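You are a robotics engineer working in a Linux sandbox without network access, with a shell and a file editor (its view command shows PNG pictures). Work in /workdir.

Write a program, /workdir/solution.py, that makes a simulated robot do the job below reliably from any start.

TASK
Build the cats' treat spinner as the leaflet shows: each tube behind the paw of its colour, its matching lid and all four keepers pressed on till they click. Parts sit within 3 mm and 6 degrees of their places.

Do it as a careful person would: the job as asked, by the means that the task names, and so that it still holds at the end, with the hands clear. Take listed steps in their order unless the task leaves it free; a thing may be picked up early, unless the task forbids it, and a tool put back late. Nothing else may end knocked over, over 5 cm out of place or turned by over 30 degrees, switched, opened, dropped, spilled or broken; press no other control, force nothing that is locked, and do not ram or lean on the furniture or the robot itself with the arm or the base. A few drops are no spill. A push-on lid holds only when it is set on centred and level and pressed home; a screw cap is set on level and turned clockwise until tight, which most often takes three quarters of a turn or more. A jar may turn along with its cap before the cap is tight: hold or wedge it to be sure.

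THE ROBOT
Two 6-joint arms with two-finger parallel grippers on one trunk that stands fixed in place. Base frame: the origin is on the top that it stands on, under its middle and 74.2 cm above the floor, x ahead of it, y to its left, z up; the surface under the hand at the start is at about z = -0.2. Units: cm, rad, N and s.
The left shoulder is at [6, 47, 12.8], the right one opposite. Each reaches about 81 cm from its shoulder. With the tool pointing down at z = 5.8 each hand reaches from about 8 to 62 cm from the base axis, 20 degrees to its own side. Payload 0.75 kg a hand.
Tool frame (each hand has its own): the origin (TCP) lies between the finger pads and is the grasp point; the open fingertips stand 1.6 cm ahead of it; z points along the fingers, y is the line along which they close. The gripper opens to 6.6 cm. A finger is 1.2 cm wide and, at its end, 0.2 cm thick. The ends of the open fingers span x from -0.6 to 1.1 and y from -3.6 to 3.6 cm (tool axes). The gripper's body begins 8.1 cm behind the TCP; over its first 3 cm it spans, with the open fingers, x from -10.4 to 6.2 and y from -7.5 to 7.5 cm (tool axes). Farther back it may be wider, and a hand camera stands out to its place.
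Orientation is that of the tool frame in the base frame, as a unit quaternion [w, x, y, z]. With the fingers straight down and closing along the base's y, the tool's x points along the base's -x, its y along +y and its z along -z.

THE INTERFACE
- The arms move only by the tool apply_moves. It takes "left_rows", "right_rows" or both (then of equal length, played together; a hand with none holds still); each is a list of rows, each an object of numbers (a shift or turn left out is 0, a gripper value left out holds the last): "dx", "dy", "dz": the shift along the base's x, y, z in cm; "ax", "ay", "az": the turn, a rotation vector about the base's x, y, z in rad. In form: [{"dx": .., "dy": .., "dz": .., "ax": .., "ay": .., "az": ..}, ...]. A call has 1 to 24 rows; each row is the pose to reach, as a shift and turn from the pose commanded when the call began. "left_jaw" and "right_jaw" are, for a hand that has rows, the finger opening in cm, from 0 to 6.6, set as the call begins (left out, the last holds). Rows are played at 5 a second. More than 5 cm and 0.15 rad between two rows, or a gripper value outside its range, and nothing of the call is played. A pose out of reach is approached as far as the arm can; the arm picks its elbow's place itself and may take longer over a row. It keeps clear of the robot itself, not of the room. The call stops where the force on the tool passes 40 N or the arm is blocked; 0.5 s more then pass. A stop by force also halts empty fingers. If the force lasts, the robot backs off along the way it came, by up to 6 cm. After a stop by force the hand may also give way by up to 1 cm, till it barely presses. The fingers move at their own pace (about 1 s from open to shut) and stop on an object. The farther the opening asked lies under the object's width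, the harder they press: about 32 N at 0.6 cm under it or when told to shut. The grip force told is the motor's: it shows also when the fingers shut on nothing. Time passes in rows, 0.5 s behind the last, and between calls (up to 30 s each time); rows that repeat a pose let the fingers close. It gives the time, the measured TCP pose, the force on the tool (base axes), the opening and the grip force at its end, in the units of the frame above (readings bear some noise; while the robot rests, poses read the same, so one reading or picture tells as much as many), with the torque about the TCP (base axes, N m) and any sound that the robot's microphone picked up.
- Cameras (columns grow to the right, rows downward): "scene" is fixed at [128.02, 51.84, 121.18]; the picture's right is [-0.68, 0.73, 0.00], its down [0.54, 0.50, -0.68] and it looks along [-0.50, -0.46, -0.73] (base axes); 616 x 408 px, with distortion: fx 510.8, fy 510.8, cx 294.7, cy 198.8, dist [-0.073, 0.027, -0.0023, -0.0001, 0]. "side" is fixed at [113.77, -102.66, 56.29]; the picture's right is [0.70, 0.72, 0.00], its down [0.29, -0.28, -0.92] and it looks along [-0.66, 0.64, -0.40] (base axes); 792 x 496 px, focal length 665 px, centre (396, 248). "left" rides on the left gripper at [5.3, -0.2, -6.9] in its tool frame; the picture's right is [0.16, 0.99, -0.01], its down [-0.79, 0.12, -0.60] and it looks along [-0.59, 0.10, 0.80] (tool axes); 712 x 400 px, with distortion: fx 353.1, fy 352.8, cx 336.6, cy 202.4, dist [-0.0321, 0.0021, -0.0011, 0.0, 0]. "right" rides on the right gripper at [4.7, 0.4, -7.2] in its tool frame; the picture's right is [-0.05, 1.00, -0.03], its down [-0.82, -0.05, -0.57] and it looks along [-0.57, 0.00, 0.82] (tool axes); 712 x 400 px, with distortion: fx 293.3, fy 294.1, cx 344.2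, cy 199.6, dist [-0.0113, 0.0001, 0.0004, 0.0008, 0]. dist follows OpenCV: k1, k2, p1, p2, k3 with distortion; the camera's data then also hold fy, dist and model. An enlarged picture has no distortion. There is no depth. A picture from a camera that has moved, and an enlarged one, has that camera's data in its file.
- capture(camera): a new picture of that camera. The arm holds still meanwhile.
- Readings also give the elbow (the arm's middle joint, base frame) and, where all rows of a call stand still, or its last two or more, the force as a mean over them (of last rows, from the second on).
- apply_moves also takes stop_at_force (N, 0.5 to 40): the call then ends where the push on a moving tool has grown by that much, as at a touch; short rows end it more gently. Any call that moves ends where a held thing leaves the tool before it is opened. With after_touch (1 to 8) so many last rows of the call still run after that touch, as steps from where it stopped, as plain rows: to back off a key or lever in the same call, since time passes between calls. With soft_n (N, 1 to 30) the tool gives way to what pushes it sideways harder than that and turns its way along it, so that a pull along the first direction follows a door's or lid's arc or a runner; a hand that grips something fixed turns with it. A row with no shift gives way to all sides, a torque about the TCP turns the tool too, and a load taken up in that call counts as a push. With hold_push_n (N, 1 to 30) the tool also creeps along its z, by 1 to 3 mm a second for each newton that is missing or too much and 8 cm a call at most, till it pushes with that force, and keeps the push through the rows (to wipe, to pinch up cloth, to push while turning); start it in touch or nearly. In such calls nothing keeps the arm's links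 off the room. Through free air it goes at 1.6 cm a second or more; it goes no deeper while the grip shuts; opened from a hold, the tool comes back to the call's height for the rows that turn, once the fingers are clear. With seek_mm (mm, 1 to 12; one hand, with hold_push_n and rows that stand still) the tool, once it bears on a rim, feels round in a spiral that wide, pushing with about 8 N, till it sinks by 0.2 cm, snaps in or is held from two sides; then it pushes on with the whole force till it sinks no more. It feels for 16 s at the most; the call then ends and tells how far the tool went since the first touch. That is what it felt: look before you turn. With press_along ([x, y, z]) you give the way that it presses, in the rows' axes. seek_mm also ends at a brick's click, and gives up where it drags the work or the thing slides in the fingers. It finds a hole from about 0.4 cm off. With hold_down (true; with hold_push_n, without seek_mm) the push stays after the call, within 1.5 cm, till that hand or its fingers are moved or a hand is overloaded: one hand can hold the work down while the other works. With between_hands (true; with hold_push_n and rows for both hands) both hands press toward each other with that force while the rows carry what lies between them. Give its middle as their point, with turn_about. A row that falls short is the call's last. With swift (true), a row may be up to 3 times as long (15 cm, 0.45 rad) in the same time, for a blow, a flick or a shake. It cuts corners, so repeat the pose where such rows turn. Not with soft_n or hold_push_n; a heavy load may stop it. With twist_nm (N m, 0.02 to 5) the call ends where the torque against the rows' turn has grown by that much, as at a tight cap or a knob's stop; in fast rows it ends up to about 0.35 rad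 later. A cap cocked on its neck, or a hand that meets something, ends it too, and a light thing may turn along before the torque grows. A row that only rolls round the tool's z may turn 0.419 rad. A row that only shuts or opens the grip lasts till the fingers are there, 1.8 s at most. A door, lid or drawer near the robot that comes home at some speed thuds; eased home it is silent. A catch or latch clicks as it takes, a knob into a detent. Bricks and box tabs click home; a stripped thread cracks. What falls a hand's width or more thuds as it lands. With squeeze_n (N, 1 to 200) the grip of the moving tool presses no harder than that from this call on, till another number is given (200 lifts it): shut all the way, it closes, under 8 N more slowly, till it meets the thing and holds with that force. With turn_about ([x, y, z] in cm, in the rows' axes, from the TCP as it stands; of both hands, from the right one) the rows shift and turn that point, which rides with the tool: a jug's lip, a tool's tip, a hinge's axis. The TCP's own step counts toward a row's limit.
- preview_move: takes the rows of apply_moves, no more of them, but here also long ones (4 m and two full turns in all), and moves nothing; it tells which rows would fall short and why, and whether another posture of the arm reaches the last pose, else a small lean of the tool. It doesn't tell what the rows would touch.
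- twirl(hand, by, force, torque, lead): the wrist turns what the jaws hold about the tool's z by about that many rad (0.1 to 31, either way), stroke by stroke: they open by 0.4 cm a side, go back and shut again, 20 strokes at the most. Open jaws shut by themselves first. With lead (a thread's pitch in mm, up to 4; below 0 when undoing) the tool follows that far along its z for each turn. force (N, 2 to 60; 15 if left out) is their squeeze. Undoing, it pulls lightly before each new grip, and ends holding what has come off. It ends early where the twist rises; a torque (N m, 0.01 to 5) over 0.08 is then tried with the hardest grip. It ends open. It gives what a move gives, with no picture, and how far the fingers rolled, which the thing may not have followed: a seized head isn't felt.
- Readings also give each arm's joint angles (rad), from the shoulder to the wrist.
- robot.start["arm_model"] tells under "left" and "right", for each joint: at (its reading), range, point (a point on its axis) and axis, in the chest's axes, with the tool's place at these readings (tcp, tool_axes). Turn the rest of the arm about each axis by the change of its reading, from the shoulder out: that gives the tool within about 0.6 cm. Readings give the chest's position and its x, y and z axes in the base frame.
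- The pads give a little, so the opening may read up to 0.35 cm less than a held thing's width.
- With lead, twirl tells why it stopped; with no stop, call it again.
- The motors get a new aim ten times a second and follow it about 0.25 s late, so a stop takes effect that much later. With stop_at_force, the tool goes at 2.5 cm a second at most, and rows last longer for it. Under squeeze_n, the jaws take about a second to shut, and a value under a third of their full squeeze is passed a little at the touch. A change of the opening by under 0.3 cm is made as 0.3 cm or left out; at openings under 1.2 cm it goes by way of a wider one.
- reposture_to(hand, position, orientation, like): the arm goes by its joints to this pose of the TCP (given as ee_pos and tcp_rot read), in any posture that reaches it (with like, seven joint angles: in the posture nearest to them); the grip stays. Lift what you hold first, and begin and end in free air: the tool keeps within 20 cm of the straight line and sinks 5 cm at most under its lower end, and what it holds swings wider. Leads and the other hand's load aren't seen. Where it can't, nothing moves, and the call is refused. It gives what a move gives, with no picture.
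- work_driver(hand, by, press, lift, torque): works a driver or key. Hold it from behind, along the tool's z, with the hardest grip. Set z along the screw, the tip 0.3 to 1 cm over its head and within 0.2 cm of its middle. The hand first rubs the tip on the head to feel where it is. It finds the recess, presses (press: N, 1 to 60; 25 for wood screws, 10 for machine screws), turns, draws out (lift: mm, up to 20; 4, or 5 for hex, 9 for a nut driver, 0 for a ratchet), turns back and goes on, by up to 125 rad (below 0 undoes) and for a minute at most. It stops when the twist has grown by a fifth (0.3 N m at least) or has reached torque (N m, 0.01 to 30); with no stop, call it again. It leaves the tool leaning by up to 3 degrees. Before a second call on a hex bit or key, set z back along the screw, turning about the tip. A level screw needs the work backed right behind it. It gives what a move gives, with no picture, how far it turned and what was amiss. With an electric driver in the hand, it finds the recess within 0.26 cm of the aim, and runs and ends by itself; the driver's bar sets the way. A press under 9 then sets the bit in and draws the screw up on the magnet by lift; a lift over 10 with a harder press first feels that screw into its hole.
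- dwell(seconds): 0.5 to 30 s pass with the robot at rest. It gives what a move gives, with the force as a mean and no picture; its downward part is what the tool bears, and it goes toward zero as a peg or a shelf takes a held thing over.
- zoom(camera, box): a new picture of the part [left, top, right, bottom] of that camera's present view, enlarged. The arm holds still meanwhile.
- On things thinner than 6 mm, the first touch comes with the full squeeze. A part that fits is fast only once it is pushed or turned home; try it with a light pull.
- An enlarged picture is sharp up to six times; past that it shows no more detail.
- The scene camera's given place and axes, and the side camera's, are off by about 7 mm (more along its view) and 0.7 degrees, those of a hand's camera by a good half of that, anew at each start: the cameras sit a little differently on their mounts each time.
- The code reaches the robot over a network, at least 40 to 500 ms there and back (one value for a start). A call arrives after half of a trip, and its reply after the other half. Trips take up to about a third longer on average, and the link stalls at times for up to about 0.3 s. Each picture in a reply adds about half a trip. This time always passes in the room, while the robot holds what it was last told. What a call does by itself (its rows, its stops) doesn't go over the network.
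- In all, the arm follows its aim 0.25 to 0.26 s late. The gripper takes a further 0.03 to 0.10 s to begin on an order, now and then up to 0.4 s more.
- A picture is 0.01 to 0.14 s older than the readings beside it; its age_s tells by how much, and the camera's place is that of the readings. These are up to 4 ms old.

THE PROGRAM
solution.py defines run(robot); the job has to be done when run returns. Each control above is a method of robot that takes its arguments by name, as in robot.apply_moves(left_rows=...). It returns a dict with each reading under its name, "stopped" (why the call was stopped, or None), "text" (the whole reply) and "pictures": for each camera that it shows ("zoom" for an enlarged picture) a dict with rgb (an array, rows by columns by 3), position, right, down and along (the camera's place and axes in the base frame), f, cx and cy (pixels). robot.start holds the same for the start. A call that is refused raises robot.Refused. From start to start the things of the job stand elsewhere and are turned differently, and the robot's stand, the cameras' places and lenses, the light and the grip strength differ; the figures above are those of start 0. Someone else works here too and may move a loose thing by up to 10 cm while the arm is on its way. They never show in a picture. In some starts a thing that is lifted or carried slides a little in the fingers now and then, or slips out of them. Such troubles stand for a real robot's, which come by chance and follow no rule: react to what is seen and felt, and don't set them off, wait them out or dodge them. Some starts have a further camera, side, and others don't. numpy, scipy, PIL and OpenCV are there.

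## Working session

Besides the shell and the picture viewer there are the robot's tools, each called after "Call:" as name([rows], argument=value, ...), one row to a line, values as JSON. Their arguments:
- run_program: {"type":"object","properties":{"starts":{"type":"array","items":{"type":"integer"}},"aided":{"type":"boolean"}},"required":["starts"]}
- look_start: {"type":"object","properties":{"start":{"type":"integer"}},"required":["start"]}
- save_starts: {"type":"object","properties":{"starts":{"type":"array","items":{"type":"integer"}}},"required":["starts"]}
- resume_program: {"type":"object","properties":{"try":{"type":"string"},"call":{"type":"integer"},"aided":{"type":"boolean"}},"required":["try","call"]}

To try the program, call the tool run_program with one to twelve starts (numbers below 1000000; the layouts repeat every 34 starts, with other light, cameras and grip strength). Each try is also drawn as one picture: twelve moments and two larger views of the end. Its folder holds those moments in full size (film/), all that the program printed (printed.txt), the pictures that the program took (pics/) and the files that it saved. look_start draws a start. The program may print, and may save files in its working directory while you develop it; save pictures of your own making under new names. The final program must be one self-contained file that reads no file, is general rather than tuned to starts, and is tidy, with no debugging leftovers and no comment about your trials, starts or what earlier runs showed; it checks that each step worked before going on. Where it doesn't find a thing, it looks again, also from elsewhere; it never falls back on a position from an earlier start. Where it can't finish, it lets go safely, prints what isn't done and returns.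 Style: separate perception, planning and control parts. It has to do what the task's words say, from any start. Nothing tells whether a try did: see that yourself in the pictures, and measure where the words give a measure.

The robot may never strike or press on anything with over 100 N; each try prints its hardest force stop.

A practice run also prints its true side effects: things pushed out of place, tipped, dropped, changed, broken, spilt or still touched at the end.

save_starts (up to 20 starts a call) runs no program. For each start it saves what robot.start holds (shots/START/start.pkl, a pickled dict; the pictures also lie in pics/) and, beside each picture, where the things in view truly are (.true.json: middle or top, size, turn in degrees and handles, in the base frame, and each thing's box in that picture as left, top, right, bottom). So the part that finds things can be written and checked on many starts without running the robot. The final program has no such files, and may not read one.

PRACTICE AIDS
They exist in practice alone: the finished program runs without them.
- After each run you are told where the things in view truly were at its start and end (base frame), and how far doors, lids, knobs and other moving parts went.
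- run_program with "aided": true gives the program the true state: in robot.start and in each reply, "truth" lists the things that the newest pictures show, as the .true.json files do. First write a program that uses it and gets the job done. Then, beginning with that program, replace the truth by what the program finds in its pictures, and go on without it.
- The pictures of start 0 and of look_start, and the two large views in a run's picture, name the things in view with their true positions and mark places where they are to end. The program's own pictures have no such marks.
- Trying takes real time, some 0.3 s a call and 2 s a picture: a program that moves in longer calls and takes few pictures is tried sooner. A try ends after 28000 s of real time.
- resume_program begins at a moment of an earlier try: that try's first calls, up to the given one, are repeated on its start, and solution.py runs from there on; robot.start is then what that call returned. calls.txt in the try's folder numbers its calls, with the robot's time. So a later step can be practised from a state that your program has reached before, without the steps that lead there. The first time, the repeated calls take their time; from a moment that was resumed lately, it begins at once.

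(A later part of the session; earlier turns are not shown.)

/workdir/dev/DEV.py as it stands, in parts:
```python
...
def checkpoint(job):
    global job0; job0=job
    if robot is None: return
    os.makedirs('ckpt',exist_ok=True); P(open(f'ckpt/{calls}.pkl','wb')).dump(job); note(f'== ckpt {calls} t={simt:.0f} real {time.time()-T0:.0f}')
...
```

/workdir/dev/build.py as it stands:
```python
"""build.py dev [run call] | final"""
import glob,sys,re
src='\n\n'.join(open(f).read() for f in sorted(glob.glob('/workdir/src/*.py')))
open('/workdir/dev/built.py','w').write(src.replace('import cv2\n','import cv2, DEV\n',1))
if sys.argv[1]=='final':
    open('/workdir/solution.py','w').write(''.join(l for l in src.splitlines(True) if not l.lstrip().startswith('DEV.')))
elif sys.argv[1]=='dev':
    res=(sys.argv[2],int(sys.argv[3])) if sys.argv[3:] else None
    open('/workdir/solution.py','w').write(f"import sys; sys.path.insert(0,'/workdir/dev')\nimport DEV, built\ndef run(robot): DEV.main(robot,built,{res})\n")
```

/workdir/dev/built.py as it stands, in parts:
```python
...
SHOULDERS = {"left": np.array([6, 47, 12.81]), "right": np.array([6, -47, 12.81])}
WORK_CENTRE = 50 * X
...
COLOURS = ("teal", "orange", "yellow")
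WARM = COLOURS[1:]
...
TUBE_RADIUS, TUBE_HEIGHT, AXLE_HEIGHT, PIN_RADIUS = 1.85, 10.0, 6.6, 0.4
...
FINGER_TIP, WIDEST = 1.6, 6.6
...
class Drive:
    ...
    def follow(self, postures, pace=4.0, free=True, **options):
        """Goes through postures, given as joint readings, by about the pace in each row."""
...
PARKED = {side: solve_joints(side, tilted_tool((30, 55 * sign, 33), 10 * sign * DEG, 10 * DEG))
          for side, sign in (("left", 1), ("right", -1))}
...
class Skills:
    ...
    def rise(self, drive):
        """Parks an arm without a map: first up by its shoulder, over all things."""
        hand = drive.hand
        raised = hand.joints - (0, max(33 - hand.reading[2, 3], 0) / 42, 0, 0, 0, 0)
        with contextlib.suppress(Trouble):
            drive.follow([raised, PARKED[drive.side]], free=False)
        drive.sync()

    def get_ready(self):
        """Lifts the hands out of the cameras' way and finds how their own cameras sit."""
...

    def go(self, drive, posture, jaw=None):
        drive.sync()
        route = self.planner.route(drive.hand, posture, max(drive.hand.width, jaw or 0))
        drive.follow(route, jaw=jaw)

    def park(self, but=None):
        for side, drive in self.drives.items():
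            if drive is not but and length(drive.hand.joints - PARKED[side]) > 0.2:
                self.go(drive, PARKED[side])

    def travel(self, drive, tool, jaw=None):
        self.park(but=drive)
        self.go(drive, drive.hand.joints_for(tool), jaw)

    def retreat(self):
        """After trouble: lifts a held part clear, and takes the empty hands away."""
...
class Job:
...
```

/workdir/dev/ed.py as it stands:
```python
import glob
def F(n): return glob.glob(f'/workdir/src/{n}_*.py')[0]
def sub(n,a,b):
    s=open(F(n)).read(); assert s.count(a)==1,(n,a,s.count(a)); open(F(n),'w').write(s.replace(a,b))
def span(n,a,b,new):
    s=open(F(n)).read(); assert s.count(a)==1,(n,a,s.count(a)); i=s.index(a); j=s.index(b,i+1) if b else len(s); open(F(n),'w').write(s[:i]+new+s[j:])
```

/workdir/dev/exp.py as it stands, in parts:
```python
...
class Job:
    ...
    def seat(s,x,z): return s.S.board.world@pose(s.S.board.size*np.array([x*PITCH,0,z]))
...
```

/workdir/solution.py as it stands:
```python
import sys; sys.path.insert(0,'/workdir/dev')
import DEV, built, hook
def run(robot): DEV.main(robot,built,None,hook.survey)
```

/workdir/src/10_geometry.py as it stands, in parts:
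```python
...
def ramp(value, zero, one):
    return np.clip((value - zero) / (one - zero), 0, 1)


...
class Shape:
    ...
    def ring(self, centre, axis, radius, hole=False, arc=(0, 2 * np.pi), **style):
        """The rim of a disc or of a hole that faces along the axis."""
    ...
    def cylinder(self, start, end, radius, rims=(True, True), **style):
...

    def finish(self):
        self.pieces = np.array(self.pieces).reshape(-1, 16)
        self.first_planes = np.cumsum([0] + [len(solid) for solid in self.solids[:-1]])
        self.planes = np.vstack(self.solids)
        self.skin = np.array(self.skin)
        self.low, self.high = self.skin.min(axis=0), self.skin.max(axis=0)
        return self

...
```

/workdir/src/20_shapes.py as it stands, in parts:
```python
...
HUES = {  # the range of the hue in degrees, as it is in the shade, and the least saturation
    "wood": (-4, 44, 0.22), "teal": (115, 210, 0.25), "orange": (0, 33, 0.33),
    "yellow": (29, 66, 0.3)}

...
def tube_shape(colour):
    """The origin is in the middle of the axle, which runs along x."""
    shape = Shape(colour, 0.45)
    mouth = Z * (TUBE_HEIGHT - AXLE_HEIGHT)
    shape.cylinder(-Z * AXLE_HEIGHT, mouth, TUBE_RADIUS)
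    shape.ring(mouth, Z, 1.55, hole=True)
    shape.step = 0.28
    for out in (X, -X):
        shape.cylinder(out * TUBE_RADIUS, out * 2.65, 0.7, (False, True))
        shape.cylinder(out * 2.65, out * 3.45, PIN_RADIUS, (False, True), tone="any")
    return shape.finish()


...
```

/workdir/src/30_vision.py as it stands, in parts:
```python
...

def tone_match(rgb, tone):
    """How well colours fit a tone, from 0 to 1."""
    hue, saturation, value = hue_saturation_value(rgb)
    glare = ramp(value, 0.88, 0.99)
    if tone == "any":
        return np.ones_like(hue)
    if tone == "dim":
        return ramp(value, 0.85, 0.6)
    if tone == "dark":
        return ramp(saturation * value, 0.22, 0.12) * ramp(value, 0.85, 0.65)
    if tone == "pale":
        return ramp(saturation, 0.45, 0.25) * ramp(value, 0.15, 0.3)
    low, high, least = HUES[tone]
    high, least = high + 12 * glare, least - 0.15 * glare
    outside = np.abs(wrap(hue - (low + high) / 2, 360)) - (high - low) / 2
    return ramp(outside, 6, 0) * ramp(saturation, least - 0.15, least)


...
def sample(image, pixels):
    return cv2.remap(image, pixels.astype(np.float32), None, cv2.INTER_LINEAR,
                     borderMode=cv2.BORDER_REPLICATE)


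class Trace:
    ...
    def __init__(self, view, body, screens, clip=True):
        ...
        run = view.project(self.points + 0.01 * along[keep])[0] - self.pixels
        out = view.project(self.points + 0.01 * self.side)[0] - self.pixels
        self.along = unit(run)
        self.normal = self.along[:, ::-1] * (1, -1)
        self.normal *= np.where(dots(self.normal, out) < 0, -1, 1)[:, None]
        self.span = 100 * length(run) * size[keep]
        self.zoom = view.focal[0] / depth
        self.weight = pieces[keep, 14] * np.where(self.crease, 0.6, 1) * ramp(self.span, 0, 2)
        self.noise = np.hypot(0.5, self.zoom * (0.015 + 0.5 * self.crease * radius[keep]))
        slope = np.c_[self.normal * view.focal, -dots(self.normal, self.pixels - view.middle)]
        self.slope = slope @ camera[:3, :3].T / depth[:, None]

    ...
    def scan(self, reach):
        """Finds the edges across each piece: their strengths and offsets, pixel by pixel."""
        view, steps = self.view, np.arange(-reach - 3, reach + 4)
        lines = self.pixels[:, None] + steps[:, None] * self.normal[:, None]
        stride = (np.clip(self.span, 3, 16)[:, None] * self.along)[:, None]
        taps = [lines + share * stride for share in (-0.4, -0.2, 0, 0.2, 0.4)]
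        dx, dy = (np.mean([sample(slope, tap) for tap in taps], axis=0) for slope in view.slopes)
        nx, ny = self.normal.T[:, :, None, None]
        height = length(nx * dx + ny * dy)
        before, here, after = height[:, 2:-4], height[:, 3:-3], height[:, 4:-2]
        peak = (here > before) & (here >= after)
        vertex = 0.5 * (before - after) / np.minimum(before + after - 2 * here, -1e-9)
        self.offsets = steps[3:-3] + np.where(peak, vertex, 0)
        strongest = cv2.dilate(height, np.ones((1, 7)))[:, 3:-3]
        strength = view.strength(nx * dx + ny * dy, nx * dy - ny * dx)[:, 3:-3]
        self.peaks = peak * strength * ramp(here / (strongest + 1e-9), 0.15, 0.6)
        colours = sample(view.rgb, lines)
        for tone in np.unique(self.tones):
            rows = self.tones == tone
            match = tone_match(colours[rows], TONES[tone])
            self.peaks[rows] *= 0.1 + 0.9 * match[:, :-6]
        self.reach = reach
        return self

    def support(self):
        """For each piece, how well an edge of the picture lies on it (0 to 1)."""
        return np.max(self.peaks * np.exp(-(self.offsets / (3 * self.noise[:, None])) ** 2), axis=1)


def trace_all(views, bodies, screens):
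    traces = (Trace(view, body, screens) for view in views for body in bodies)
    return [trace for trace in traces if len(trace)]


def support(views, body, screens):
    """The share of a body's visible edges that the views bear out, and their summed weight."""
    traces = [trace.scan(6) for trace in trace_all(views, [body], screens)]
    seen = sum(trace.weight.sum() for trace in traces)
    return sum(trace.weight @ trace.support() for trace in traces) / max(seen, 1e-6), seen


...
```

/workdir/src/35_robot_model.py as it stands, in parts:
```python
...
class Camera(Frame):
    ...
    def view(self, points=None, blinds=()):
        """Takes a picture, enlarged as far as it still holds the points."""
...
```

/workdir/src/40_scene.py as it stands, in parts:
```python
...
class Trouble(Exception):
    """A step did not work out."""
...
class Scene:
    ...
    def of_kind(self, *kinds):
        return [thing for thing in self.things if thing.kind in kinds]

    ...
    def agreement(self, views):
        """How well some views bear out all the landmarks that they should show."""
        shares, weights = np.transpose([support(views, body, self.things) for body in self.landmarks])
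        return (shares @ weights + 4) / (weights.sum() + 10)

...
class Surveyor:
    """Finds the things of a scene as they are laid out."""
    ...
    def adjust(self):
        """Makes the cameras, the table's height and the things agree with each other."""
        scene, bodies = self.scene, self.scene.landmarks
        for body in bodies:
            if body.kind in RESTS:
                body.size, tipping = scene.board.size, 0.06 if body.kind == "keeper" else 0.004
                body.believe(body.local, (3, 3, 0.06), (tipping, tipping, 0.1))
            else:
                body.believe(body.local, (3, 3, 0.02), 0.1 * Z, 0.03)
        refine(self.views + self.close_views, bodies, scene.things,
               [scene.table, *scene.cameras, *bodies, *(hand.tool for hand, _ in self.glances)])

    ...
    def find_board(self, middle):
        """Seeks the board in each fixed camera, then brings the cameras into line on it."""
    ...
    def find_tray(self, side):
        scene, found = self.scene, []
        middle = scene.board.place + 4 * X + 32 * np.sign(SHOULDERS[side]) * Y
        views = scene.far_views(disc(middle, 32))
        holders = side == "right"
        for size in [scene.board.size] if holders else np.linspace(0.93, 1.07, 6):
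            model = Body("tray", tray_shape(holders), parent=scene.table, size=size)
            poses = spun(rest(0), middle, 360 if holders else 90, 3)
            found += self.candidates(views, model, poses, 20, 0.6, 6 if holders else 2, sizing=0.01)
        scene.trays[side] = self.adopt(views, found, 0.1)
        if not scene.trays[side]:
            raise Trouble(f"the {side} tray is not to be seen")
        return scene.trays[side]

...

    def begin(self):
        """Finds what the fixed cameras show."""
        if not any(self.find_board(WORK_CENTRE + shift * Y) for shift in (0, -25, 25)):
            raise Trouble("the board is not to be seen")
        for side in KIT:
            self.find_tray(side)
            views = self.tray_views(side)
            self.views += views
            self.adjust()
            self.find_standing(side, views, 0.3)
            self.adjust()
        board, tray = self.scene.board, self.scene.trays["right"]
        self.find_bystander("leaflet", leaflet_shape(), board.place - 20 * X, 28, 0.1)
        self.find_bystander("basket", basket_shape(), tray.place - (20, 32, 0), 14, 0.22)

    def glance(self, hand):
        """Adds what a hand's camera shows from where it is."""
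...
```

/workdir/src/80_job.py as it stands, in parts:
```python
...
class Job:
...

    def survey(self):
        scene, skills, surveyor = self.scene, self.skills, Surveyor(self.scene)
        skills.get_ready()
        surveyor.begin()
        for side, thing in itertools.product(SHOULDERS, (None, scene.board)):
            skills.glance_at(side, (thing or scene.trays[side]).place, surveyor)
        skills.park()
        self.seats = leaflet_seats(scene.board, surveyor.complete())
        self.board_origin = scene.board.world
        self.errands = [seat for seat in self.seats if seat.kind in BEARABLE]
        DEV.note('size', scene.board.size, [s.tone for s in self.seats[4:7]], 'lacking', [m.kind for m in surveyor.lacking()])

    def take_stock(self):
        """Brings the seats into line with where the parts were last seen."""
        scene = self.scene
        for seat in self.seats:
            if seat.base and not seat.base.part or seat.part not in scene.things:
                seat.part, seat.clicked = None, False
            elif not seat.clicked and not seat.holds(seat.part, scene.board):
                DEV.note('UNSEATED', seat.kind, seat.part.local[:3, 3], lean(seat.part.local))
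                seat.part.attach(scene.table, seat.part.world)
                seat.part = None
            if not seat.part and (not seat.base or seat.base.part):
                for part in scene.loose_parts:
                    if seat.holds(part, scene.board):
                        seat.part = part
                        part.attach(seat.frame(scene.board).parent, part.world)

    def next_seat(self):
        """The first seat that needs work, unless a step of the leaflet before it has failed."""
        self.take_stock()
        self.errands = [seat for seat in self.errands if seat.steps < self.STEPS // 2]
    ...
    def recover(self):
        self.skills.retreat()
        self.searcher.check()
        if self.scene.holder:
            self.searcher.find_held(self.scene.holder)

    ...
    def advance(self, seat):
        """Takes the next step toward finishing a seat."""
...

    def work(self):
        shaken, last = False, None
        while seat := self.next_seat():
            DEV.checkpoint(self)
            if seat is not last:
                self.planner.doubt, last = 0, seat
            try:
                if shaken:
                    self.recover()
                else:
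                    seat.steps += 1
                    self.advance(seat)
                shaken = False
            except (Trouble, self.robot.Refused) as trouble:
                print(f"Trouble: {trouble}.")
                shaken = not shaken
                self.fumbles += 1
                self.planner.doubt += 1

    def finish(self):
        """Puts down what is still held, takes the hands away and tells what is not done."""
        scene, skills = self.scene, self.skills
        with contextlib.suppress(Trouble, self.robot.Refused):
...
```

View /workdir/view/a.jpg

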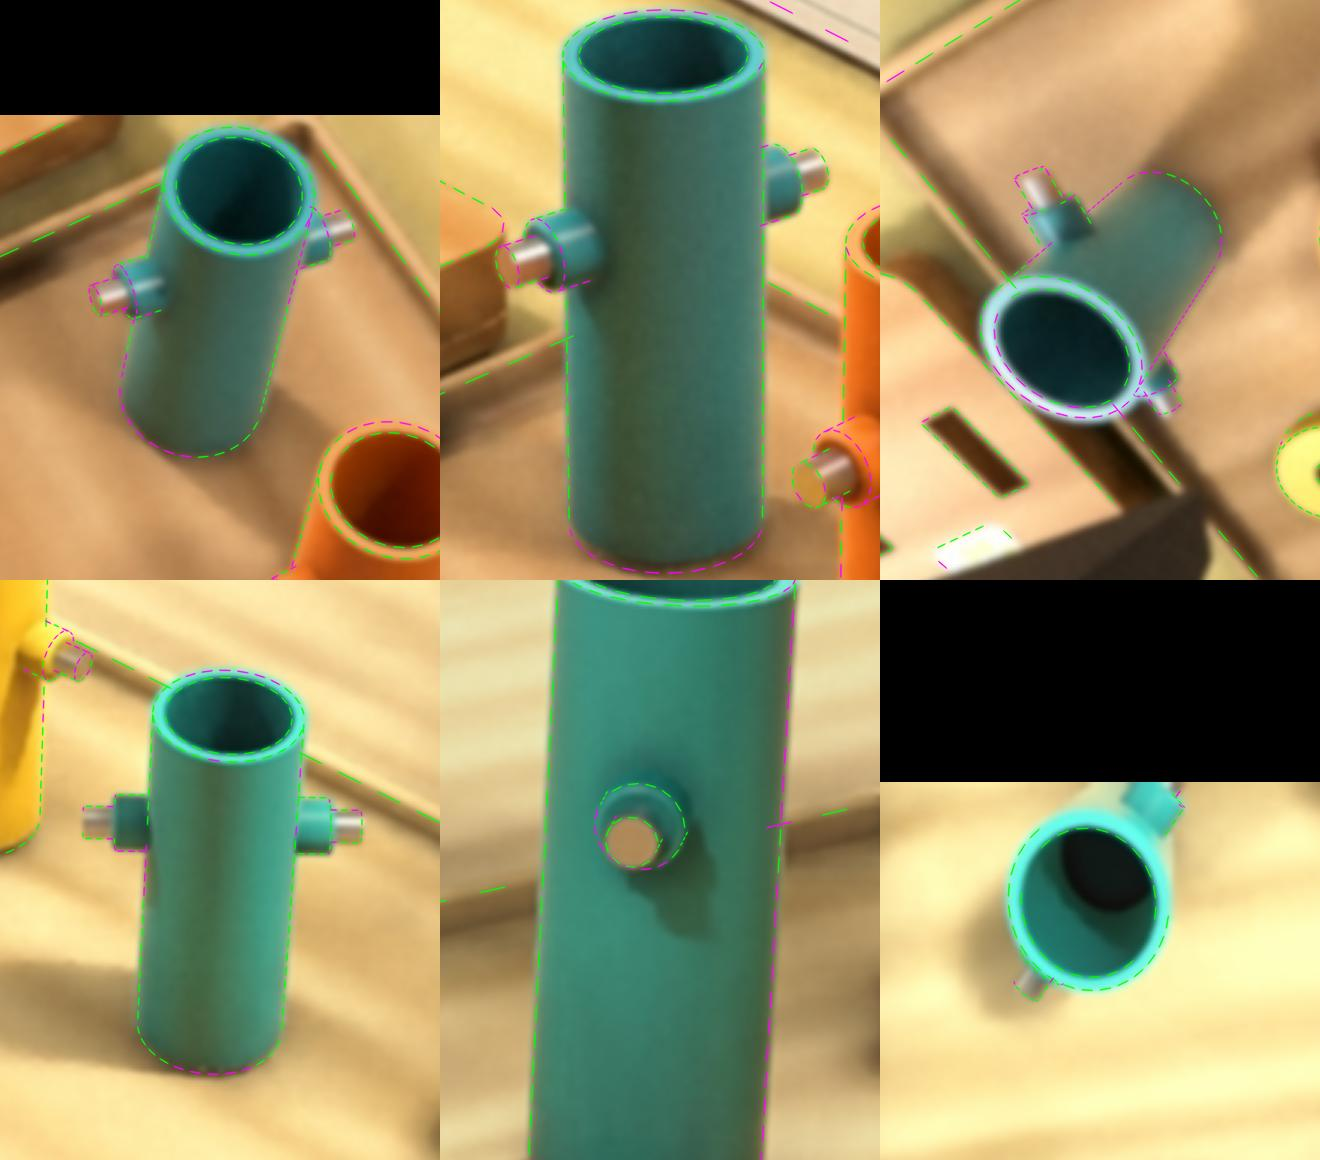

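```bash
cd /workdir/dev; cat > /tmp/ev.py <<'E'
DEV.quiet=True
for s in ('12','28','15','22','1020','32'):
    sv,DEV.truth=rec('025_start'+s,1); S=sv.scene; sv.adjust(); sv.adjust()
    print(s,'far',*[k+str(np.array([support(sv.views,t,S.things)[0] for t in S.of_kind(k)])) for k in ('tube','lid')],'close',*[k+str(np.array([support(sv.close_views,t,S.things)[0] for t in S.of_kind(k)])) for k in ('tube','lid')],np.array([S.agreement([v]) for v in sv.close_views]))
E
./x < /tmp/ev.py
python3 - <<'E'
from ed import *
sub(20,'''    shape.cylinder(-Z * AXLE_HEIGHT, mouth, TUBE_RADIUS)
''','''    shape.cylinder(-Z * AXLE_HEIGHT, mouth, TUBE_RADIUS, (False, False))
    shape.ring(-Z * (AXLE_HEIGHT - 0.03), -Z, TUBE_RADIUS - 0.02)
    shape.ring(mouth, Z, TUBE_RADIUS + 0.05)
''')
sub(20,'''    "wood": (-4, 44, 0.22), "teal": (115, 210, 0.25), "orange": (0, 33, 0.33),
    "yellow": (29, 66, 0.3)}''','''    "wood": (-4, 44, 0.22), "teal": (115, 210, 0.25), **dict.fromkeys(WARM, (0, 66, 0.3))}''')
sub(30,'''    return ramp(outside, 6, 0) * ramp(saturation, least - 0.15, least)
''','''    return np.maximum(ramp(outside, 6, 0) * ramp(saturation, least - 0.15, least), burnt_out(rgb))
''')
sub(30,'''def tone_match(rgb, tone):''','''def burnt_out(rgb):
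    return ramp(rgb.min(axis=-1), 222, 242)


def tone_match(rgb, tone):''')
sub(30,'''        colours = sample(view.rgb, lines)
''','''        colours = sample(view.rgb, lines - (self.sheen[:, None] * self.normal)[:, None])
''')
sub(30,'''        self.noise = np.hypot''','''        if len(self):
            flanks = sample(view.rgb, self.pixels + np.multiply.outer((-4, 4), self.normal))
            self.weight *= 1 - 0.9 * burnt_out(flanks).min(axis=0)
        self.sheen = 0.15 * radius * self.zoom
        self.noise = np.hypot''')
E
python3 build.py dev; ./x < /tmp/ev.py
```

```text
12 far tube[0.62 0.66 0.66] lid[0.8  0.62] close tube[0.85 0.73 0.65] lid[0.88 0.46] [0.81 0.74 0.77 0.69]
28 far tube[0.58 0.53 0.62] lid[0.72 0.78 0.86] close tube[0.34 0.46 0.6 ] lid[0.85 0.72 0.85] [0.58 0.6  0.74 0.79]
15 far tube[0.61 0.72 0.68] lid[0.79 0.68 0.66] close tube[0.53 0.78 0.62] lid[0.81 0.69 0.8 ] [0.7  0.67 0.75 0.74]
22 far tube[0.67 0.73 0.67] lid[0.89 0.78 0.6 ] close tube[0.76 0.65 0.71] lid[0.93 0.65 0.78] [0.71 0.72 0.7  0.73]
1020 far tube[0.74 0.71 0.69] lid[0.88 0.8  0.92] close tube[0.52 0.61 0.7 ] lid[0.91 0.73 0.92] [0.7  0.69 0.71 0.71]
32 far tube[0.64 0.67 0.65] lid[0.77 0.74 0.8 ] close tube[0.44 0.46 0.43] lid[0.82 0.51 0.55] [0.43 0.41 0.79 0.77]Traceback (most recent call last):
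  File "/workdir/dev/_x5856.py", line 4, in <module>
    sv,DEV.truth=rec('025_start'+s,1); S=sv.scene; sv.adjust(); sv.adjust()
                                                   ~~~~~~~~~^^
  File "/workdir/dev/built.py", line 1245, in adjust
    refine(self.views + self.close_views, bodies, scene.things,
    ~~~~~~^^^^^^^^^^^^^^^^^^^^^^^^^^^^^^^^^^^^^^^^^^^^^^^^^^^^^
           [scene.table, *scene.cameras, *bodies, *(hand.tool for hand, _ in self.glances)])
           ^^^^^^^^^^^^^^^^^^^^^^^^^^^^^^^^^^^^^^^^^^^^^^^^^^^^^^^^^^^^^^^^^^^^^^^^^^^^^^^^^
  File "/workdir/dev/built.py", line 798, in refine
    traces = [trace.scan(int(4 * width + 2)) for trace in trace_all(views, bodies, screens)]
                                                          ~~~~~~~~~^^^^^^^^^^^^^^^^^^^^^^^^
  File "/workdir/dev/built.py", line 747, in trace_all
    return [trace for trace in traces if len(trace)]
                               ^^^^^^
  File "/workdir/dev/built.py", line 746, in <genexpr>
    traces = (Trace(view, body, screens) for view in views for body in bodies)
              ~~~~~^^^^^^^^^^^^^^^^^^^^^
  File "/workdir/dev/built.py", line 697, in __init__
    self.sheen = 0.15 * radius * self.zoom
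                 ~~~~~~~~~~~~~~^~~~~~~~~~~
ValueError: operands could not be broadcast together with shapes (352,) (67,) 
```

```bash
cd /workdir/dev; python3 - <<'E'
from ed import *
sub(30,'''        if len(self):
            flanks = sample(view.rgb, self.pixels + np.multiply.outer((-4, 4), self.normal))
            self.weight *= 1 - 0.9 * burnt_out(flanks).min(axis=0)
        self.sheen = 0.15 * radius * self.zoom
''','''        self.sheen = 0.15 * radius[keep] * self.zoom
''')
sub(30,'''        return np.max(self.peaks * np.exp(-(self.offsets / (3 * self.noise[:, None])) ** 2), axis=1)
''','''        return np.max(self.peaks * np.exp(-(self.offsets / (3 * self.noise[:, None])) ** 2), axis=1)

    def telling(self):
        """The pieces' weights, but for those where the picture is burnt out on both sides."""
        flanks = sample(self.view.rgb, self.pixels + np.multiply.outer((-3, 3), self.normal))
        return self.weight * (1 - 0.9 * burnt_out(flanks).min(axis=0))
''')
sub(30,'''    seen = sum(trace.weight.sum() for trace in traces)
    return sum(trace.weight @ trace.support() for trace in traces) / max(seen, 1e-6), seen''','''    seen = sum(trace.telling().sum() for trace in traces)
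    return sum(trace.telling() @ trace.support() for trace in traces) / max(seen, 1e-6), seen''')
sub(40,'np.linspace(0.93, 1.07, 6)','np.linspace(0.91, 1.08, 7)')
E
sed -i 's/S=sv.scene; sv.adjust()/S=sv.scene; [setattr(t,"shape",tube_shape(t.shape.tone)) for t in S.of_kind("tube")]; [setattr(t,"shape",lid_shape(t.shape.tone)) for t in S.of_kind("lid")]; sv.adjust()/' /tmp/ev.py
python3 build.py dev; ./x < /tmp/ev.py
```

```text
12 far tube[0.73 0.68 0.67] lid[0.81 0.81] close tube[0.85 0.79 0.69] lid[0.88 0.8 ] [0.82 0.75 0.77 0.76]
28 far tube[0.62 0.55 0.64] lid[0.73 0.78 0.85] close tube[0.41 0.49 0.65] lid[0.86 0.72 0.85] [0.61 0.6  0.74 0.79]
15 far tube[0.68 0.72 0.7 ] lid[0.8  0.71 0.64] close tube[0.61 0.87 0.71] lid[0.78 0.69 0.8 ] [0.73 0.67 0.77 0.76]
22 far tube[0.69 0.76 0.69] lid[0.89 0.78 0.59] close tube[0.72 0.72 0.75] lid[0.94 0.66 0.78] [0.76 0.73 0.72 0.73]
1020 far tube[0.78 0.72 0.65] lid[0.89 0.8  0.92] close tube[0.58 0.67 0.77] lid[0.91 0.73 0.92] [0.74 0.69 0.71 0.71]
32 far tube[0.73 0.69 0.67] lid[0.79 0.74 0.8 ] close tube[0.48 0.58 0.53] lid[0.82 0.67 0.81] [0.62 0.51 0.79 0.77]
```

```bash
cd /workdir; grep -h RELEASED runs/024_start1026/log.txt | cut -c1-170; ls runs/024_start1026; python3 - <<'E'
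import glob,re
for f in sorted(glob.glob('/workdir/runs/0[12]*/log.txt')):
    k=None;o=[]
    for l in open(f):
        if l.startswith('GRIP'): k=l.split()[1]
        if 'RELEASED' in l and k in('tube','lid') and 'tilt' in l: o.append(k[0]+l.split('tilt')[1].split()[0])
    if o: print(f.split('/')[-2],*o)
E
```

```text
  RELEASED [-10.54   0.     0.83] 0.27 TRUE err [-0.01  0.21  0.04] tilt 0 foot,top [ 0.72 13.7 ]
  RELEASED [-3.46 -0.05  0.83] 0.35 TRUE err [-0.09  0.13  0.03] tilt 0 foot,top [ 0.72 13.7 ]
  RELEASED [ 3.58 -0.05  0.82] 0.25 TRUE err [-0.13 -0.05  0.03] tilt 0 foot,top [ 0.72 13.7 ]
  RELEASED [10.59 -0.04  0.83] 0.31 TRUE err [-0.15 -0.18  0.04] tilt 0 foot,top [ 0.72 13.7 ]
  RELEASED [-6.97  0.   11.46] 1.36 TRUE err [-0.08  0.06  0.2 ] tilt 0 foot,top [ 4.7  14.73]
  RELEASED [ 0.2  -0.05 11.41] 1.55 TRUE err [-0.2  -0.13  0.14] tilt 0 foot,top [ 4.7  14.73]
  RELEASED [ 7.23 -0.08 11.32] 0.51 TRUE err [-0.25 -0.35  0.06] tilt 0 foot,top [ 4.7  14.73]
  RELEASED [ 0.09 -0.02 13.04] 0.5 TRUE err [0.   0.22 0.19] tilt 0 foot,top [12.17 15.03]
  RELEASED [-0.18  0.04 13.05] 1.18 TRUE err [-0.03  0.11  0.22] tilt 0 foot,top [12.17 15.03]
  RELEASED [-0.03  0.01 13.06] 0.96 TRUE err [-0.13 -0.07  0.21] tilt 0 foot,top [12.17 15.03]
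  RELEASED [-0.02  0.04 13.01] 0.28 TRUE err [-0.11 -0.25  0.18] tilt 0 foot,top [12.17 15.03]
  RELEASED [0.27 0.1  2.39] 0.63 TRUE err [0.03 0.05 0.13] tilt 0 foot,top [13.7  15.03]
  RELEASED [ 0.09 -0.01  2.4 ] 1.29 TRUE err [-0.05 -0.03  0.13] tilt 0 foot,top [13.7  15.03]
  RELEASED [-0.17 -0.07  2.5 ] 0.98 TRUE err [-0.03 -0.2   0.15] tilt 0 foot,top [13.7  15.03]
calls.txt
ckpt
film
film.png
log.txt
look
pics
printed.txt
solution.py
019_start2022 t0 t0 t0 l14 l15 l15 l15
021_start1001 t0 t0 t0 t0 t0
021_start1002 t0
021_start1003 t0 t0 t0 t0 t0 l0 l0 l0 l0
021_start2022 t0
022_start1001 t0 t0 t0 t0 t0 l0 l0 l0 l0 l0 l0 l0
022_start1002 t0 t0 t0 t0 t0 l0 l0 l0
024_start1020 t0
024_start1023 l0 t0 t0 t0 t0
024_start1026 t0 t0 t0 l0 l0 l0
```

```bash
cd /workdir; grep -E "GRIP|RELEASED|press|BLOCKED|Trouble" runs/019_start2022/log.txt | tail -22 | cut -c1-150
```

```text
  press 15.0 [-1.3, -2.3, 19.0] [-0.13  0.   -0.11]
  press 20.0 [-0.5, -2.2, 22.2] [-0.14 -0.01 -0.11]
  press 25.0 [-1.2, -3.8, 28.4] [-0.14  0.02 -0.12]
  press 30.0 [1.0, -1.6, 33.8] [-0.14  0.04 -0.12]
  RELEASED [-0.08  0.02 13.05] 3.01 TRUE err [ 0.01 -0.1   0.17] tilt 1 foot,top [12.23 15.15]
GRIP lid teal left tilt 12.0 w 4.76 [-0.2   0.    1.99] 4.68 False
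  RELEASED [37.05  8.91  1.02] 12.83 TRUE err [-0.18  0.06  0.02] tilt 14 foot,top [0.28 3.01]
GRIP lid teal left tilt 0.0 w 4.76 [-0.    0.    1.92] 4.32 False
  RELEASED [37.11  8.76  1.02] 12.83 TRUE err [-0.11  0.11 -0.08] tilt 15 foot,top [0.19 3.1 ]
GRIP lid teal left tilt 0.0 w 4.76 [-0.    0.    1.92] 4.31 False
  RELEASED [37.21  8.65  1.03] 13.13 TRUE err [-0.2   0.09 -0.07] tilt 15 foot,top [0.19 3.1 ]
GRIP lid teal left tilt 0.0 w 4.76 [-0.    0.    1.92] 4.31 False
  RELEASED [37.2   8.71  1.01] 12.56 TRUE err [-0.21  0.05 -0.09] tilt 15 foot,top [0.28 3.01]
GRIP lid teal right tilt 42.0 w 4.76 [-0.   -0.64  1.84] 3.52 True
  press 5.0 [4.4, 2.7, 12.9] [ 0.04 -0.01 -0.02]
  press 10.0 [1.9, 2.0, 16.9] [ 0.03  0.   -0.03]
  press 15.0 [-1.9, -2.3, 19.6] [-0.02 -0.03 -0.15]
  press 20.0 [1.2, 0.0, 22.1] [-0.1  -0.14 -1.02]
  press 25.0 [2.8, 2.4, 33.1] [ 0.05 -0.14 -1.05]
  press 30.0 [3.7, 3.8, 37.5] [ 0.09 -0.15 -1.08]
    raise Trouble(f"the {body.kind} is not where it should be")
built.Trouble: the tube is not where it should be
```

```bash
cd /workdir/dev; python3 - <<'E'
from ed import *
sub(40,'''                body.size, tipping = scene.board.size, 0.06 if body.kind == "keeper" else 0.004
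''','''                tipping = 0.06 if body.kind == "keeper" else 0.004
''')
sub(40,'''    def begin(self):
        """Finds what the fixed cameras show."""
        if not any(self.find_board(WORK_CENTRE + shift * Y) for shift in (0, -25, 25)):
            raise Trouble("the board is not to be seen")
''','''    def find_rest(self):
        """Finds what the fixed cameras show round the board."""
''')
sub(70,'''    def go(self, drive, posture, jaw=None):''','''    def swing_out(self, angle):
        """Swings the parked arms outward, away from what they may hide."""
        for side, drive in self.drives.items():
            drive.follow([PARKED[side] + (angle * np.sign(SHOULDERS[side][1]), 0, 0, 0, 0, 0)])

    def go(self, drive, posture, jaw=None):''')
span(80,'    def survey(self):','        for side, thing in','''    def find_board(self, surveyor):
        for swing in (0, 0.3, 0.6):
            if swing:
                self.skills.swing_out(swing)
            if any(surveyor.find_board(WORK_CENTRE + shift * Y) for shift in (0, -25, 25)):
                return
        raise Trouble("the board is not to be seen")

    def survey(self):
        scene, skills, surveyor = self.scene, self.skills, Surveyor(self.scene)
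        skills.get_ready()
        self.find_board(surveyor)
        surveyor.find_rest()
''')
span(80,'    def work(self):','    def finish','''    def work(self):
        """Takes step after step; after trouble, and at the end, it looks everything over."""
        shaken, inspected, last = False, False, None
        while (seat := self.next_seat()) or not inspected:
            DEV.checkpoint(self)
            inspected = seat is None
            if seat is not last:
                self.planner.doubt, last = 0, seat
            try:
                if shaken or inspected:
                    self.recover()
                else:
                    seat.steps += 1
                    self.advance(seat)
                shaken = False
            except (Trouble, self.robot.Refused) as trouble:
                print(f"Trouble: {trouble}.")
                shaken = not shaken
                self.fumbles += 1
                self.planner.doubt += 1

''')
span(80,'        for seat in self.seats:\n            if not seat.done:',None,'''        for seat in self.seats:
            if not seat.done:
                name = f"the {seat.tone} {seat.kind}" if seat.tone in COLOURS else f"one {seat.kind}"
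                print(f"Not done: {name} {'has not clicked' if seat.part else 'is not in place'}.")


def run(robot):
    job = Job(robot)
    try:
        job.survey()
    except (Trouble, robot.Refused) as trouble:
        print(f"Not done: nothing is built, since {trouble}.")
        return
    job.work()
    job.finish()
''')
sub(70,'''            self.park(but=drive)
            self.go(drive, posture, WIDEST)
            surveyor.glance(drive.hand)
''','''            with contextlib.suppress(Trouble):
                self.park(but=drive)
                self.go(drive, posture, WIDEST)
                surveyor.glance(drive.hand)
''')
E
python3 build.py dev; rm -rf /workdir/runs/00*/pics /workdir/runs/01*/pics /workdir/runs/01*/ckpt /workdir/runs/02[0-3]*/pics /workdir/runs/02[0-3]*/ckpt; df -h /workdir | tail -1
```

```text
/dev/vda        252G  8.8G   73G  11% /
```

Call:
run_program(starts=[12,32,1020,1023], aided=true)

```text
start 12: the program ran to its end; ended at 968 s after 715 calls; force stops 0; side effects: none; picture: runs/026_start12/film.png
truly, at the start (base frame, cm): spinner board middle [52.4, -0.6, 0.5], turned 91.0 degrees; slotted upright middle [49.2, -43.5, 6.1], turned -82.0 degrees; slotted upright middle [49.9, -32.7, 6.1], turned -78.0 degrees; slotted upright middle [47.7, -28.9, 6.1], turned 101.0 degrees; slotted upright middle [46.8, -22.7, 6.1], turned -82.0 degrees; treat tube middle [46.5, 29.8, 4.6], turned -50.0 degrees; treat tube middle [43.3, 41.1, 4.6], turned 170.0 degrees; treat tube middle [44.0, 19.8, 4.6], turned 94.0 degrees; black keeper middle [60.6, -39.9, 1.2], turned 98.0 degrees; black keeper middle [59.8, -33.6, 1.2], turned 98.0 degrees; black keeper middle [60.0, -25.8, 1.2], turned -43.0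 degrees; black keeper middle [58.0, -21.1, 1.2], turned 98.0 degrees; tube lid middle [59.8, 19.2, 0.3], turned -138.0 degrees; tube lid middle [59.5, 38.1, 0.3], turned -155.0 degrees; tube lid middle [59.9, 28.8, 0.3], turned -44.0 degrees; treat spinner leaflet middle [23.0, -11.2, 11.6], turned 94.0 degrees
truly, at the end (base frame, cm): spinner board middle [39.6, -1.5, 0.5], turned 89.0 degrees; slotted upright middle [39.7, 8.8, 6.4], turned -90.0 degrees; slotted upright middle [39.7, 1.9, 6.4], turned -90.0 degrees; slotted upright middle [39.6, -5.0, 6.4], turned 89.0 degrees; slotted upright middle [39.6, -11.9, 6.4], turned -91.0 degrees; treat tube middle [39.6, -8.4, 8.9], turned -91.0 degrees; treat tube middle [39.7, -1.5, 8.9], turned 89.0 degrees; treat tube middle [39.7, 5.3, 8.9], turned 90.0 degrees; black keeper middle [39.6, -5.0, 12.7], turned -91.0 degrees; black keeper middle [39.7, 8.8, 12.7], turned 89.0 degrees; black keeper middle [39.6, -11.9, 12.7], turned -91.0 degrees; black keeper middle [39.7, 1.9, 12.7], turned 89.0 degrees; tube lid middle [39.6, -8.4, 13.5], turned 147.0 degrees; tube lid middle [39.7, -1.5, 13.5], turned 132.0 degrees; tube lid middle [39.7, 5.3, 13.5], turned -90.0 degrees; green shorts middle [33.0, -62.1, 2.8], its own corners (two of the hem, then the upper outer ends) [[29.3, -67.1, -0.3], [40.1, -64.6, -0.3], [42.0, -66.8, 2.2], [29.2, -71.4, 0.0]], the middle of its top edge [41.6, -62.5, 4.1], 19% lying open

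start 32: the program ran to its end; ended at 1563 s after 1005 calls; force stops 0; side effects: none; picture: runs/026_start32/film.png
truly, at the start (base frame, cm): spinner board middle [47.8, -14.6, 0.5], turned -23.0 degrees; slotted upright middle [46.6, -56.0, 6.3], turned -82.0 degrees; slotted upright middle [45.8, -49.6, 6.3], turned -83.0 degrees; slotted upright middle [45.0, -43.2, 6.3], turned -82.0 degrees; slotted upright middle [44.1, -36.8, 6.3], turned -82.0 degrees; treat tube middle [44.0, 14.4, 4.7], turned -75.0 degrees; treat tube middle [38.4, 5.0, 4.7], turned 12.0 degrees; treat tube middle [39.7, 22.2, 4.7], turned -10.0 degrees; black keeper middle [58.2, -54.5, 1.3], turned 98.0 degrees; black keeper middle [56.5, -50.7, 1.2], turned 88.0 degrees; black keeper middle [56.5, -41.7, 1.3], turned 113.0 degrees; black keeper middle [55.6, -35.3, 1.3], turned 98.0 degrees; tube lid middle [52.6, 25.9, 0.4], turned -115.0 degrees; tube lid middle [54.1, 13.2, 0.4], turned 56.0 degrees; tube lid middle [51.7, 7.4, 0.4], turned -104.0 degrees; treat spinner tray middle [46.2, 15.3, 0.0], turned 95.0 degrees
truly, at the end (base frame, cm): spinner board middle [44.3, -15.3, 0.5], turned -24.0 degrees; slotted upright middle [34.6, -11.0, 6.6], turned -24.0 degrees; slotted upright middle [41.0, -13.8, 6.6], turned -24.0 degrees; slotted upright middle [47.5, -16.7, 6.6], turned -24.0 degrees; slotted upright middle [54.0, -19.6, 6.6], turned -24.0 degrees; treat tube middle [37.8, -12.4, 9.1], turned -24.0 degrees; treat tube middle [44.2, -15.3, 9.1], turned -24.0 degrees; treat tube middle [50.7, -18.1, 9.1], turned -24.0 degrees; black keeper middle [54.0, -19.6, 13.0], turned 156.0 degrees; black keeper middle [34.6, -11.0, 13.0],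 turned 156.0 degrees; black keeper middle [47.5, -16.7, 13.0], turned 156.0 degrees; black keeper middle [41.0, -13.8, 13.0], turned -24.0 degrees; tube lid middle [37.8, -12.4, 13.8], turned 175.0 degrees; tube lid middle [44.2, -15.3, 13.8], turned -18.0 degrees; tube lid middle [50.7, -18.1, 13.8], turned 155.0 degrees; green shorts middle [30.6, -77.2, 2.9], its own corners (two of the hem, then the upper outer ends) [[27.1, -82.4, -0.3], [37.9, -79.3, -0.3], [39.8, -81.5, 2.2], [27.3, -86.6, 0.0]], the middle of its top edge [39.2, -77.2, 4.1], 19% lying open

start 1020: the program ran to its end; ended at 1748 s after 1352 calls; force stops 3, the hardest at 44 N; side effects: none; picture: runs/026_start1020/film.png
truly, at the start (base frame, cm): spinner board middle [50.0, -9.1, 1.0], turned 90.0 degrees; slotted upright middle [53.3, -47.0, 6.4], turned -83.0 degrees; slotted upright middle [51.1, -38.6, 6.4], turned -85.0 degrees; slotted upright middle [51.9, -35.0, 6.4], turned -83.0 degrees; slotted upright middle [51.1, -28.9, 6.4], turned -83.0 degrees; treat tube middle [52.8, 24.2, 5.0], turned -78.0 degrees; treat tube middle [48.6, 15.5, 5.0], turned 90.0 degrees; treat tube middle [48.6, 30.9, 5.0], turned 7.0 degrees; black keeper middle [64.2, -45.7, 1.7], turned 97.0 degrees; black keeper middle [63.4, -39.7, 1.7], turned 97.0 degrees; black keeper middle [60.1, -35.1, 1.6], turned -160.0 degrees; black keeper middle [62.0, -27.6, 1.7], turned -71.0 degrees; tube lid middle [60.8, 24.6, 0.9], turned 50.0 degrees; tube lid middle [60.6, 17.3, 0.9], turned -59.0 degrees; tube lid middle [58.7, 36.3, 0.9], turned -157.0 degrees; green shorts middle [33.7, -70.2, 3.4], its own corners (two of the hem, then the upper outer ends) [[29.9, -75.2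, 0.3], [40.8, -72.8, 0.3], [42.6, -75.0, 2.7], [29.8, -79.5, 0.7]], the middle of its top edge [42.3, -70.7, 4.7], 20% lying open
truly, at the end (base frame, cm): spinner board middle [37.4, -2.1, 1.0], turned 89.0 degrees; slotted upright middle [37.6, 7.9, 6.7], turned -91.0 degrees; slotted upright middle [37.3, -5.4, 6.7], turned -91.0 degrees; slotted upright middle [37.2, -12.0, 6.7], turned -91.0 degrees; slotted upright middle [37.4, 1.2, 6.7], turned -91.0 degrees; treat tube middle [37.2, -8.7, 9.1], turned -91.0 degrees; treat tube middle [28.1, 15.9, 1.7], turned 169.0 degrees; treat tube middle [37.5, 4.6, 9.1], turned -91.0 degrees; black keeper middle [37.3, -5.4, 12.8], turned 88.0 degrees; black keeper middle [37.5, 1.2, 12.8], turned 88.0 degrees; black keeper middle [37.6, 7.9, 12.8], turned -91.0 degrees; black keeper middle [37.2, -12.0, 12.8], turned -91.0 degrees; tube lid middle [55.8, -57.3, 0.4], turned 139.0 degrees; tube lid middle [29.0, 20.4, 1.8], turned -9.0 degrees; tube lid middle [37.5, 4.6, 13.5], turned 171.0 degrees; green shorts middle [33.7, -70.2, 3.4], its own corners (two of the hem, then the upper outer ends) [[29.9, -75.2, 0.3], [40.8, -72.8, 0.3], [42.6, -75.0, 2.7], [29.8, -79.5, 0.7]], the middle of its top edge [42.3, -70.7, 4.7], 20% lying open

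start 1023: the program ran to its end; ended at 1276 s after 823 calls; force stops 0; side effects: none; picture: runs/026_start1023/film.png
truly, at the start (base frame, cm): spinner board middle [47.1, -3.2, 1.1], turned -13.0 degrees; slotted upright middle [42.1, -49.8, 7.2], turned -86.0 degrees; slotted upright middle [41.6, -43.0, 7.2], turned -86.0 degrees; slotted upright middle [41.1, -36.1, 7.2], turned -86.0 degrees; slotted upright middle [40.6, -29.3, 7.2], turned -86.0 degrees; treat tube middle [40.0, 31.4, 5.6], turned -9.0 degrees; treat tube middle [39.8, 14.3, 5.6], turned -124.0 degrees; treat tube middle [41.8, 23.2, 5.6], turned 130.0 degrees; black keeper middle [54.4, -49.0, 1.9], turned 94.0 degrees; black keeper middle [53.9, -42.1, 1.9], turned 94.0 degrees; black keeper middle [53.4, -35.2, 1.9], turned 108.0 degrees; black keeper middle [52.9, -28.4, 1.9], turned 94.0 degrees; tube lid middle [49.9, 28.4, 0.9], turned 30.0 degrees; tube lid middle [52.9, 11.3, 0.9], turned 134.0 degrees; tube lid middle [51.1, 19.5, 0.9], turned 100.0 degrees; treat spinner leaflet middle [15.8, 1.5, 12.6], turned 91.0 degrees
truly, at the end (base frame, cm): spinner board middle [41.6, -4.8, 1.1], turned -7.0 degrees; slotted upright middle [45.3, -5.2, 7.6], turned 173.0 degrees; slotted upright middle [37.9, -4.4, 7.6], turned 173.0 degrees; slotted upright middle [30.4, -3.5, 7.6], turned 173.0 degrees; slotted upright middle [52.8, -6.1, 7.6], turned -7.0 degrees; treat tube middle [34.2, -3.9, 10.2], turned -7.0 degrees; treat tube middle [41.6, -4.8, 10.2], turned 173.0 degrees; treat tube middle [49.0, -5.6, 10.2], turned 173.0 degrees; black keeper middle [52.7, -6.1, 14.4], turned -7.0 degrees; black keeper middle [30.4, -3.5, 14.4], turned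 -7.0 degrees; black keeper middle [37.9, -4.4, 14.4], turned 173.0 degrees; black keeper middle [45.3, -5.2, 14.4], turned -7.0 degrees; tube lid middle [34.2, -3.9, 15.3], turned -6.0 degrees; tube lid middle [41.6, -4.8, 15.3], turned -172.0 degrees; tube lid middle [49.0, -5.6, 15.3], turned 34.0 degrees; green shorts middle [23.7, -69.3, 3.4], its own corners (two of the hem, then the upper outer ends) [[19.9, -74.2, 0.3], [30.8, -72.0, 0.3], [32.5, -74.2, 2.8], [19.8, -78.5, 0.6]], the middle of its top edge [32.3, -69.9, 4.7], 19% lying open
```

```bash
cd /workdir; dev/sum
```

```text
026_start1020 s=.95 bR24 tL33> tR24 lL24> lR12 uR33 uR33 uR24!W49 uR0 tL33 tL42!B70!B74!W76 <511:3.36 stops so far: 1, the hardest at 44 N | stopped in row 15 (left ha> 
   [c440 l77] Trouble: the left arm did not get to the end of its way.
   <514:3.36 stops so far: 2, the hardest at 44 N | stopped in row 14 (left ha> 
   [c511 l77] Trouble: the left arm did not get to the end of its way.
   tL42 
   [c552 l84] Trouble: the board is not seen where it should be.
   [c557 l84] follow board [-1.52 2.45 . . -. .] .7
   [c557 l84] held .55 [.03 .01 -.06 -.02 -. -.02]
   tR0 kR33p14 kR24p18 kR12p14 kR12!W120p14 lL24p14!W131 lL33!W138!B138!W139!B141!W143!W144 
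   [c878 l144] Trouble: the lid is not seen where it should be.
   [c878 l144] UNSEATED tube [.3 .46 10.89] .26
   <933:3.5 stops so far: 3, the hardest at 44 N | stopped in row 16 (left han> 
   [c931 l144] Trouble: the left arm did not get to the end of its way.
   [c933 l144] Trouble: no hand can bring the lid to its place.
   [c933 l144] follow board [-1.34 3.27 -. . . .01] .74
   [c933 l144] GONE keeper [39.32 -1.12 12.87] .11
   [c933 l144] GONE tube [40.43 -6.55 10.68] .15
   [c933 l144] held .28 [1.11 .65 .97 .15 -1.47 .02]
   [c950 l144 ..... and can bring the upright to its place.
   [c1316 l156] Trouble: no hand can bring the upright to its place.
   [c1328 l156] Trouble: no hand can bring the upright to its place.
   [c1340 l156] Trouble: no hand can bring the upright to its place.
   -i -t -h -i -l -l END calls 1352 real 2217 cpu 406
026_start1023 s=1.07 bR12 bR12 uR33 uR24 uR24 uR12 tL50 tL33 tL24 kR42!W64p14 kR33p14 kR12p14 kR0p18 lL42!W92p30NOp9 lL42!B99p18 lL24p14 
   [c754 l111] GONE lid [48.94 -5.45 14.63] .16
   [c765 l111] FOUND lid [49.1 -5.44 14.51] .78 [.6 .43] TRUE err [-.09 .03 -.17] tilt 0 foot,top [13.87 15.18]
  p30NOp30NO -l END calls 823 real 1341 cpu 167
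026_start12 s=.98 bL24 bL12 bL12 uR50 uR33 uR12 uR0 tL12 tL24 tL33 kR42p14 kR24p14 kR12p14 kR12!W86p18 lL12p14 lL24!W100p9 lL33!W110p14 END calls 715 real 1096 cpu 142
026_start32 
   [c0 l0] WEED tube [39.68 22.27 6.66] .39 12.7
   s=1.0 bR24 lL24> lR24 lL33> 
   [c142 l17] Trouble: the lid is not seen where it should be.
   [c162 l17] FOUND lid [49.15 16.79 .01] .94 [.63 .49] TRUE err [.08 -.26 -.08] tilt 0 foot,top [.49 1.78]
   lL33> lR0 uR24 uR24 uR12 uR24!B57!B58 tL12> tR24 tL12> tR12 tL42!B94 kR42p14 kR24p18 kR0p18 kR0p18 lR24p9 lR12p14 lL42!W144!W145!B146p9 END calls 1005 real 1694 cpu 259
```

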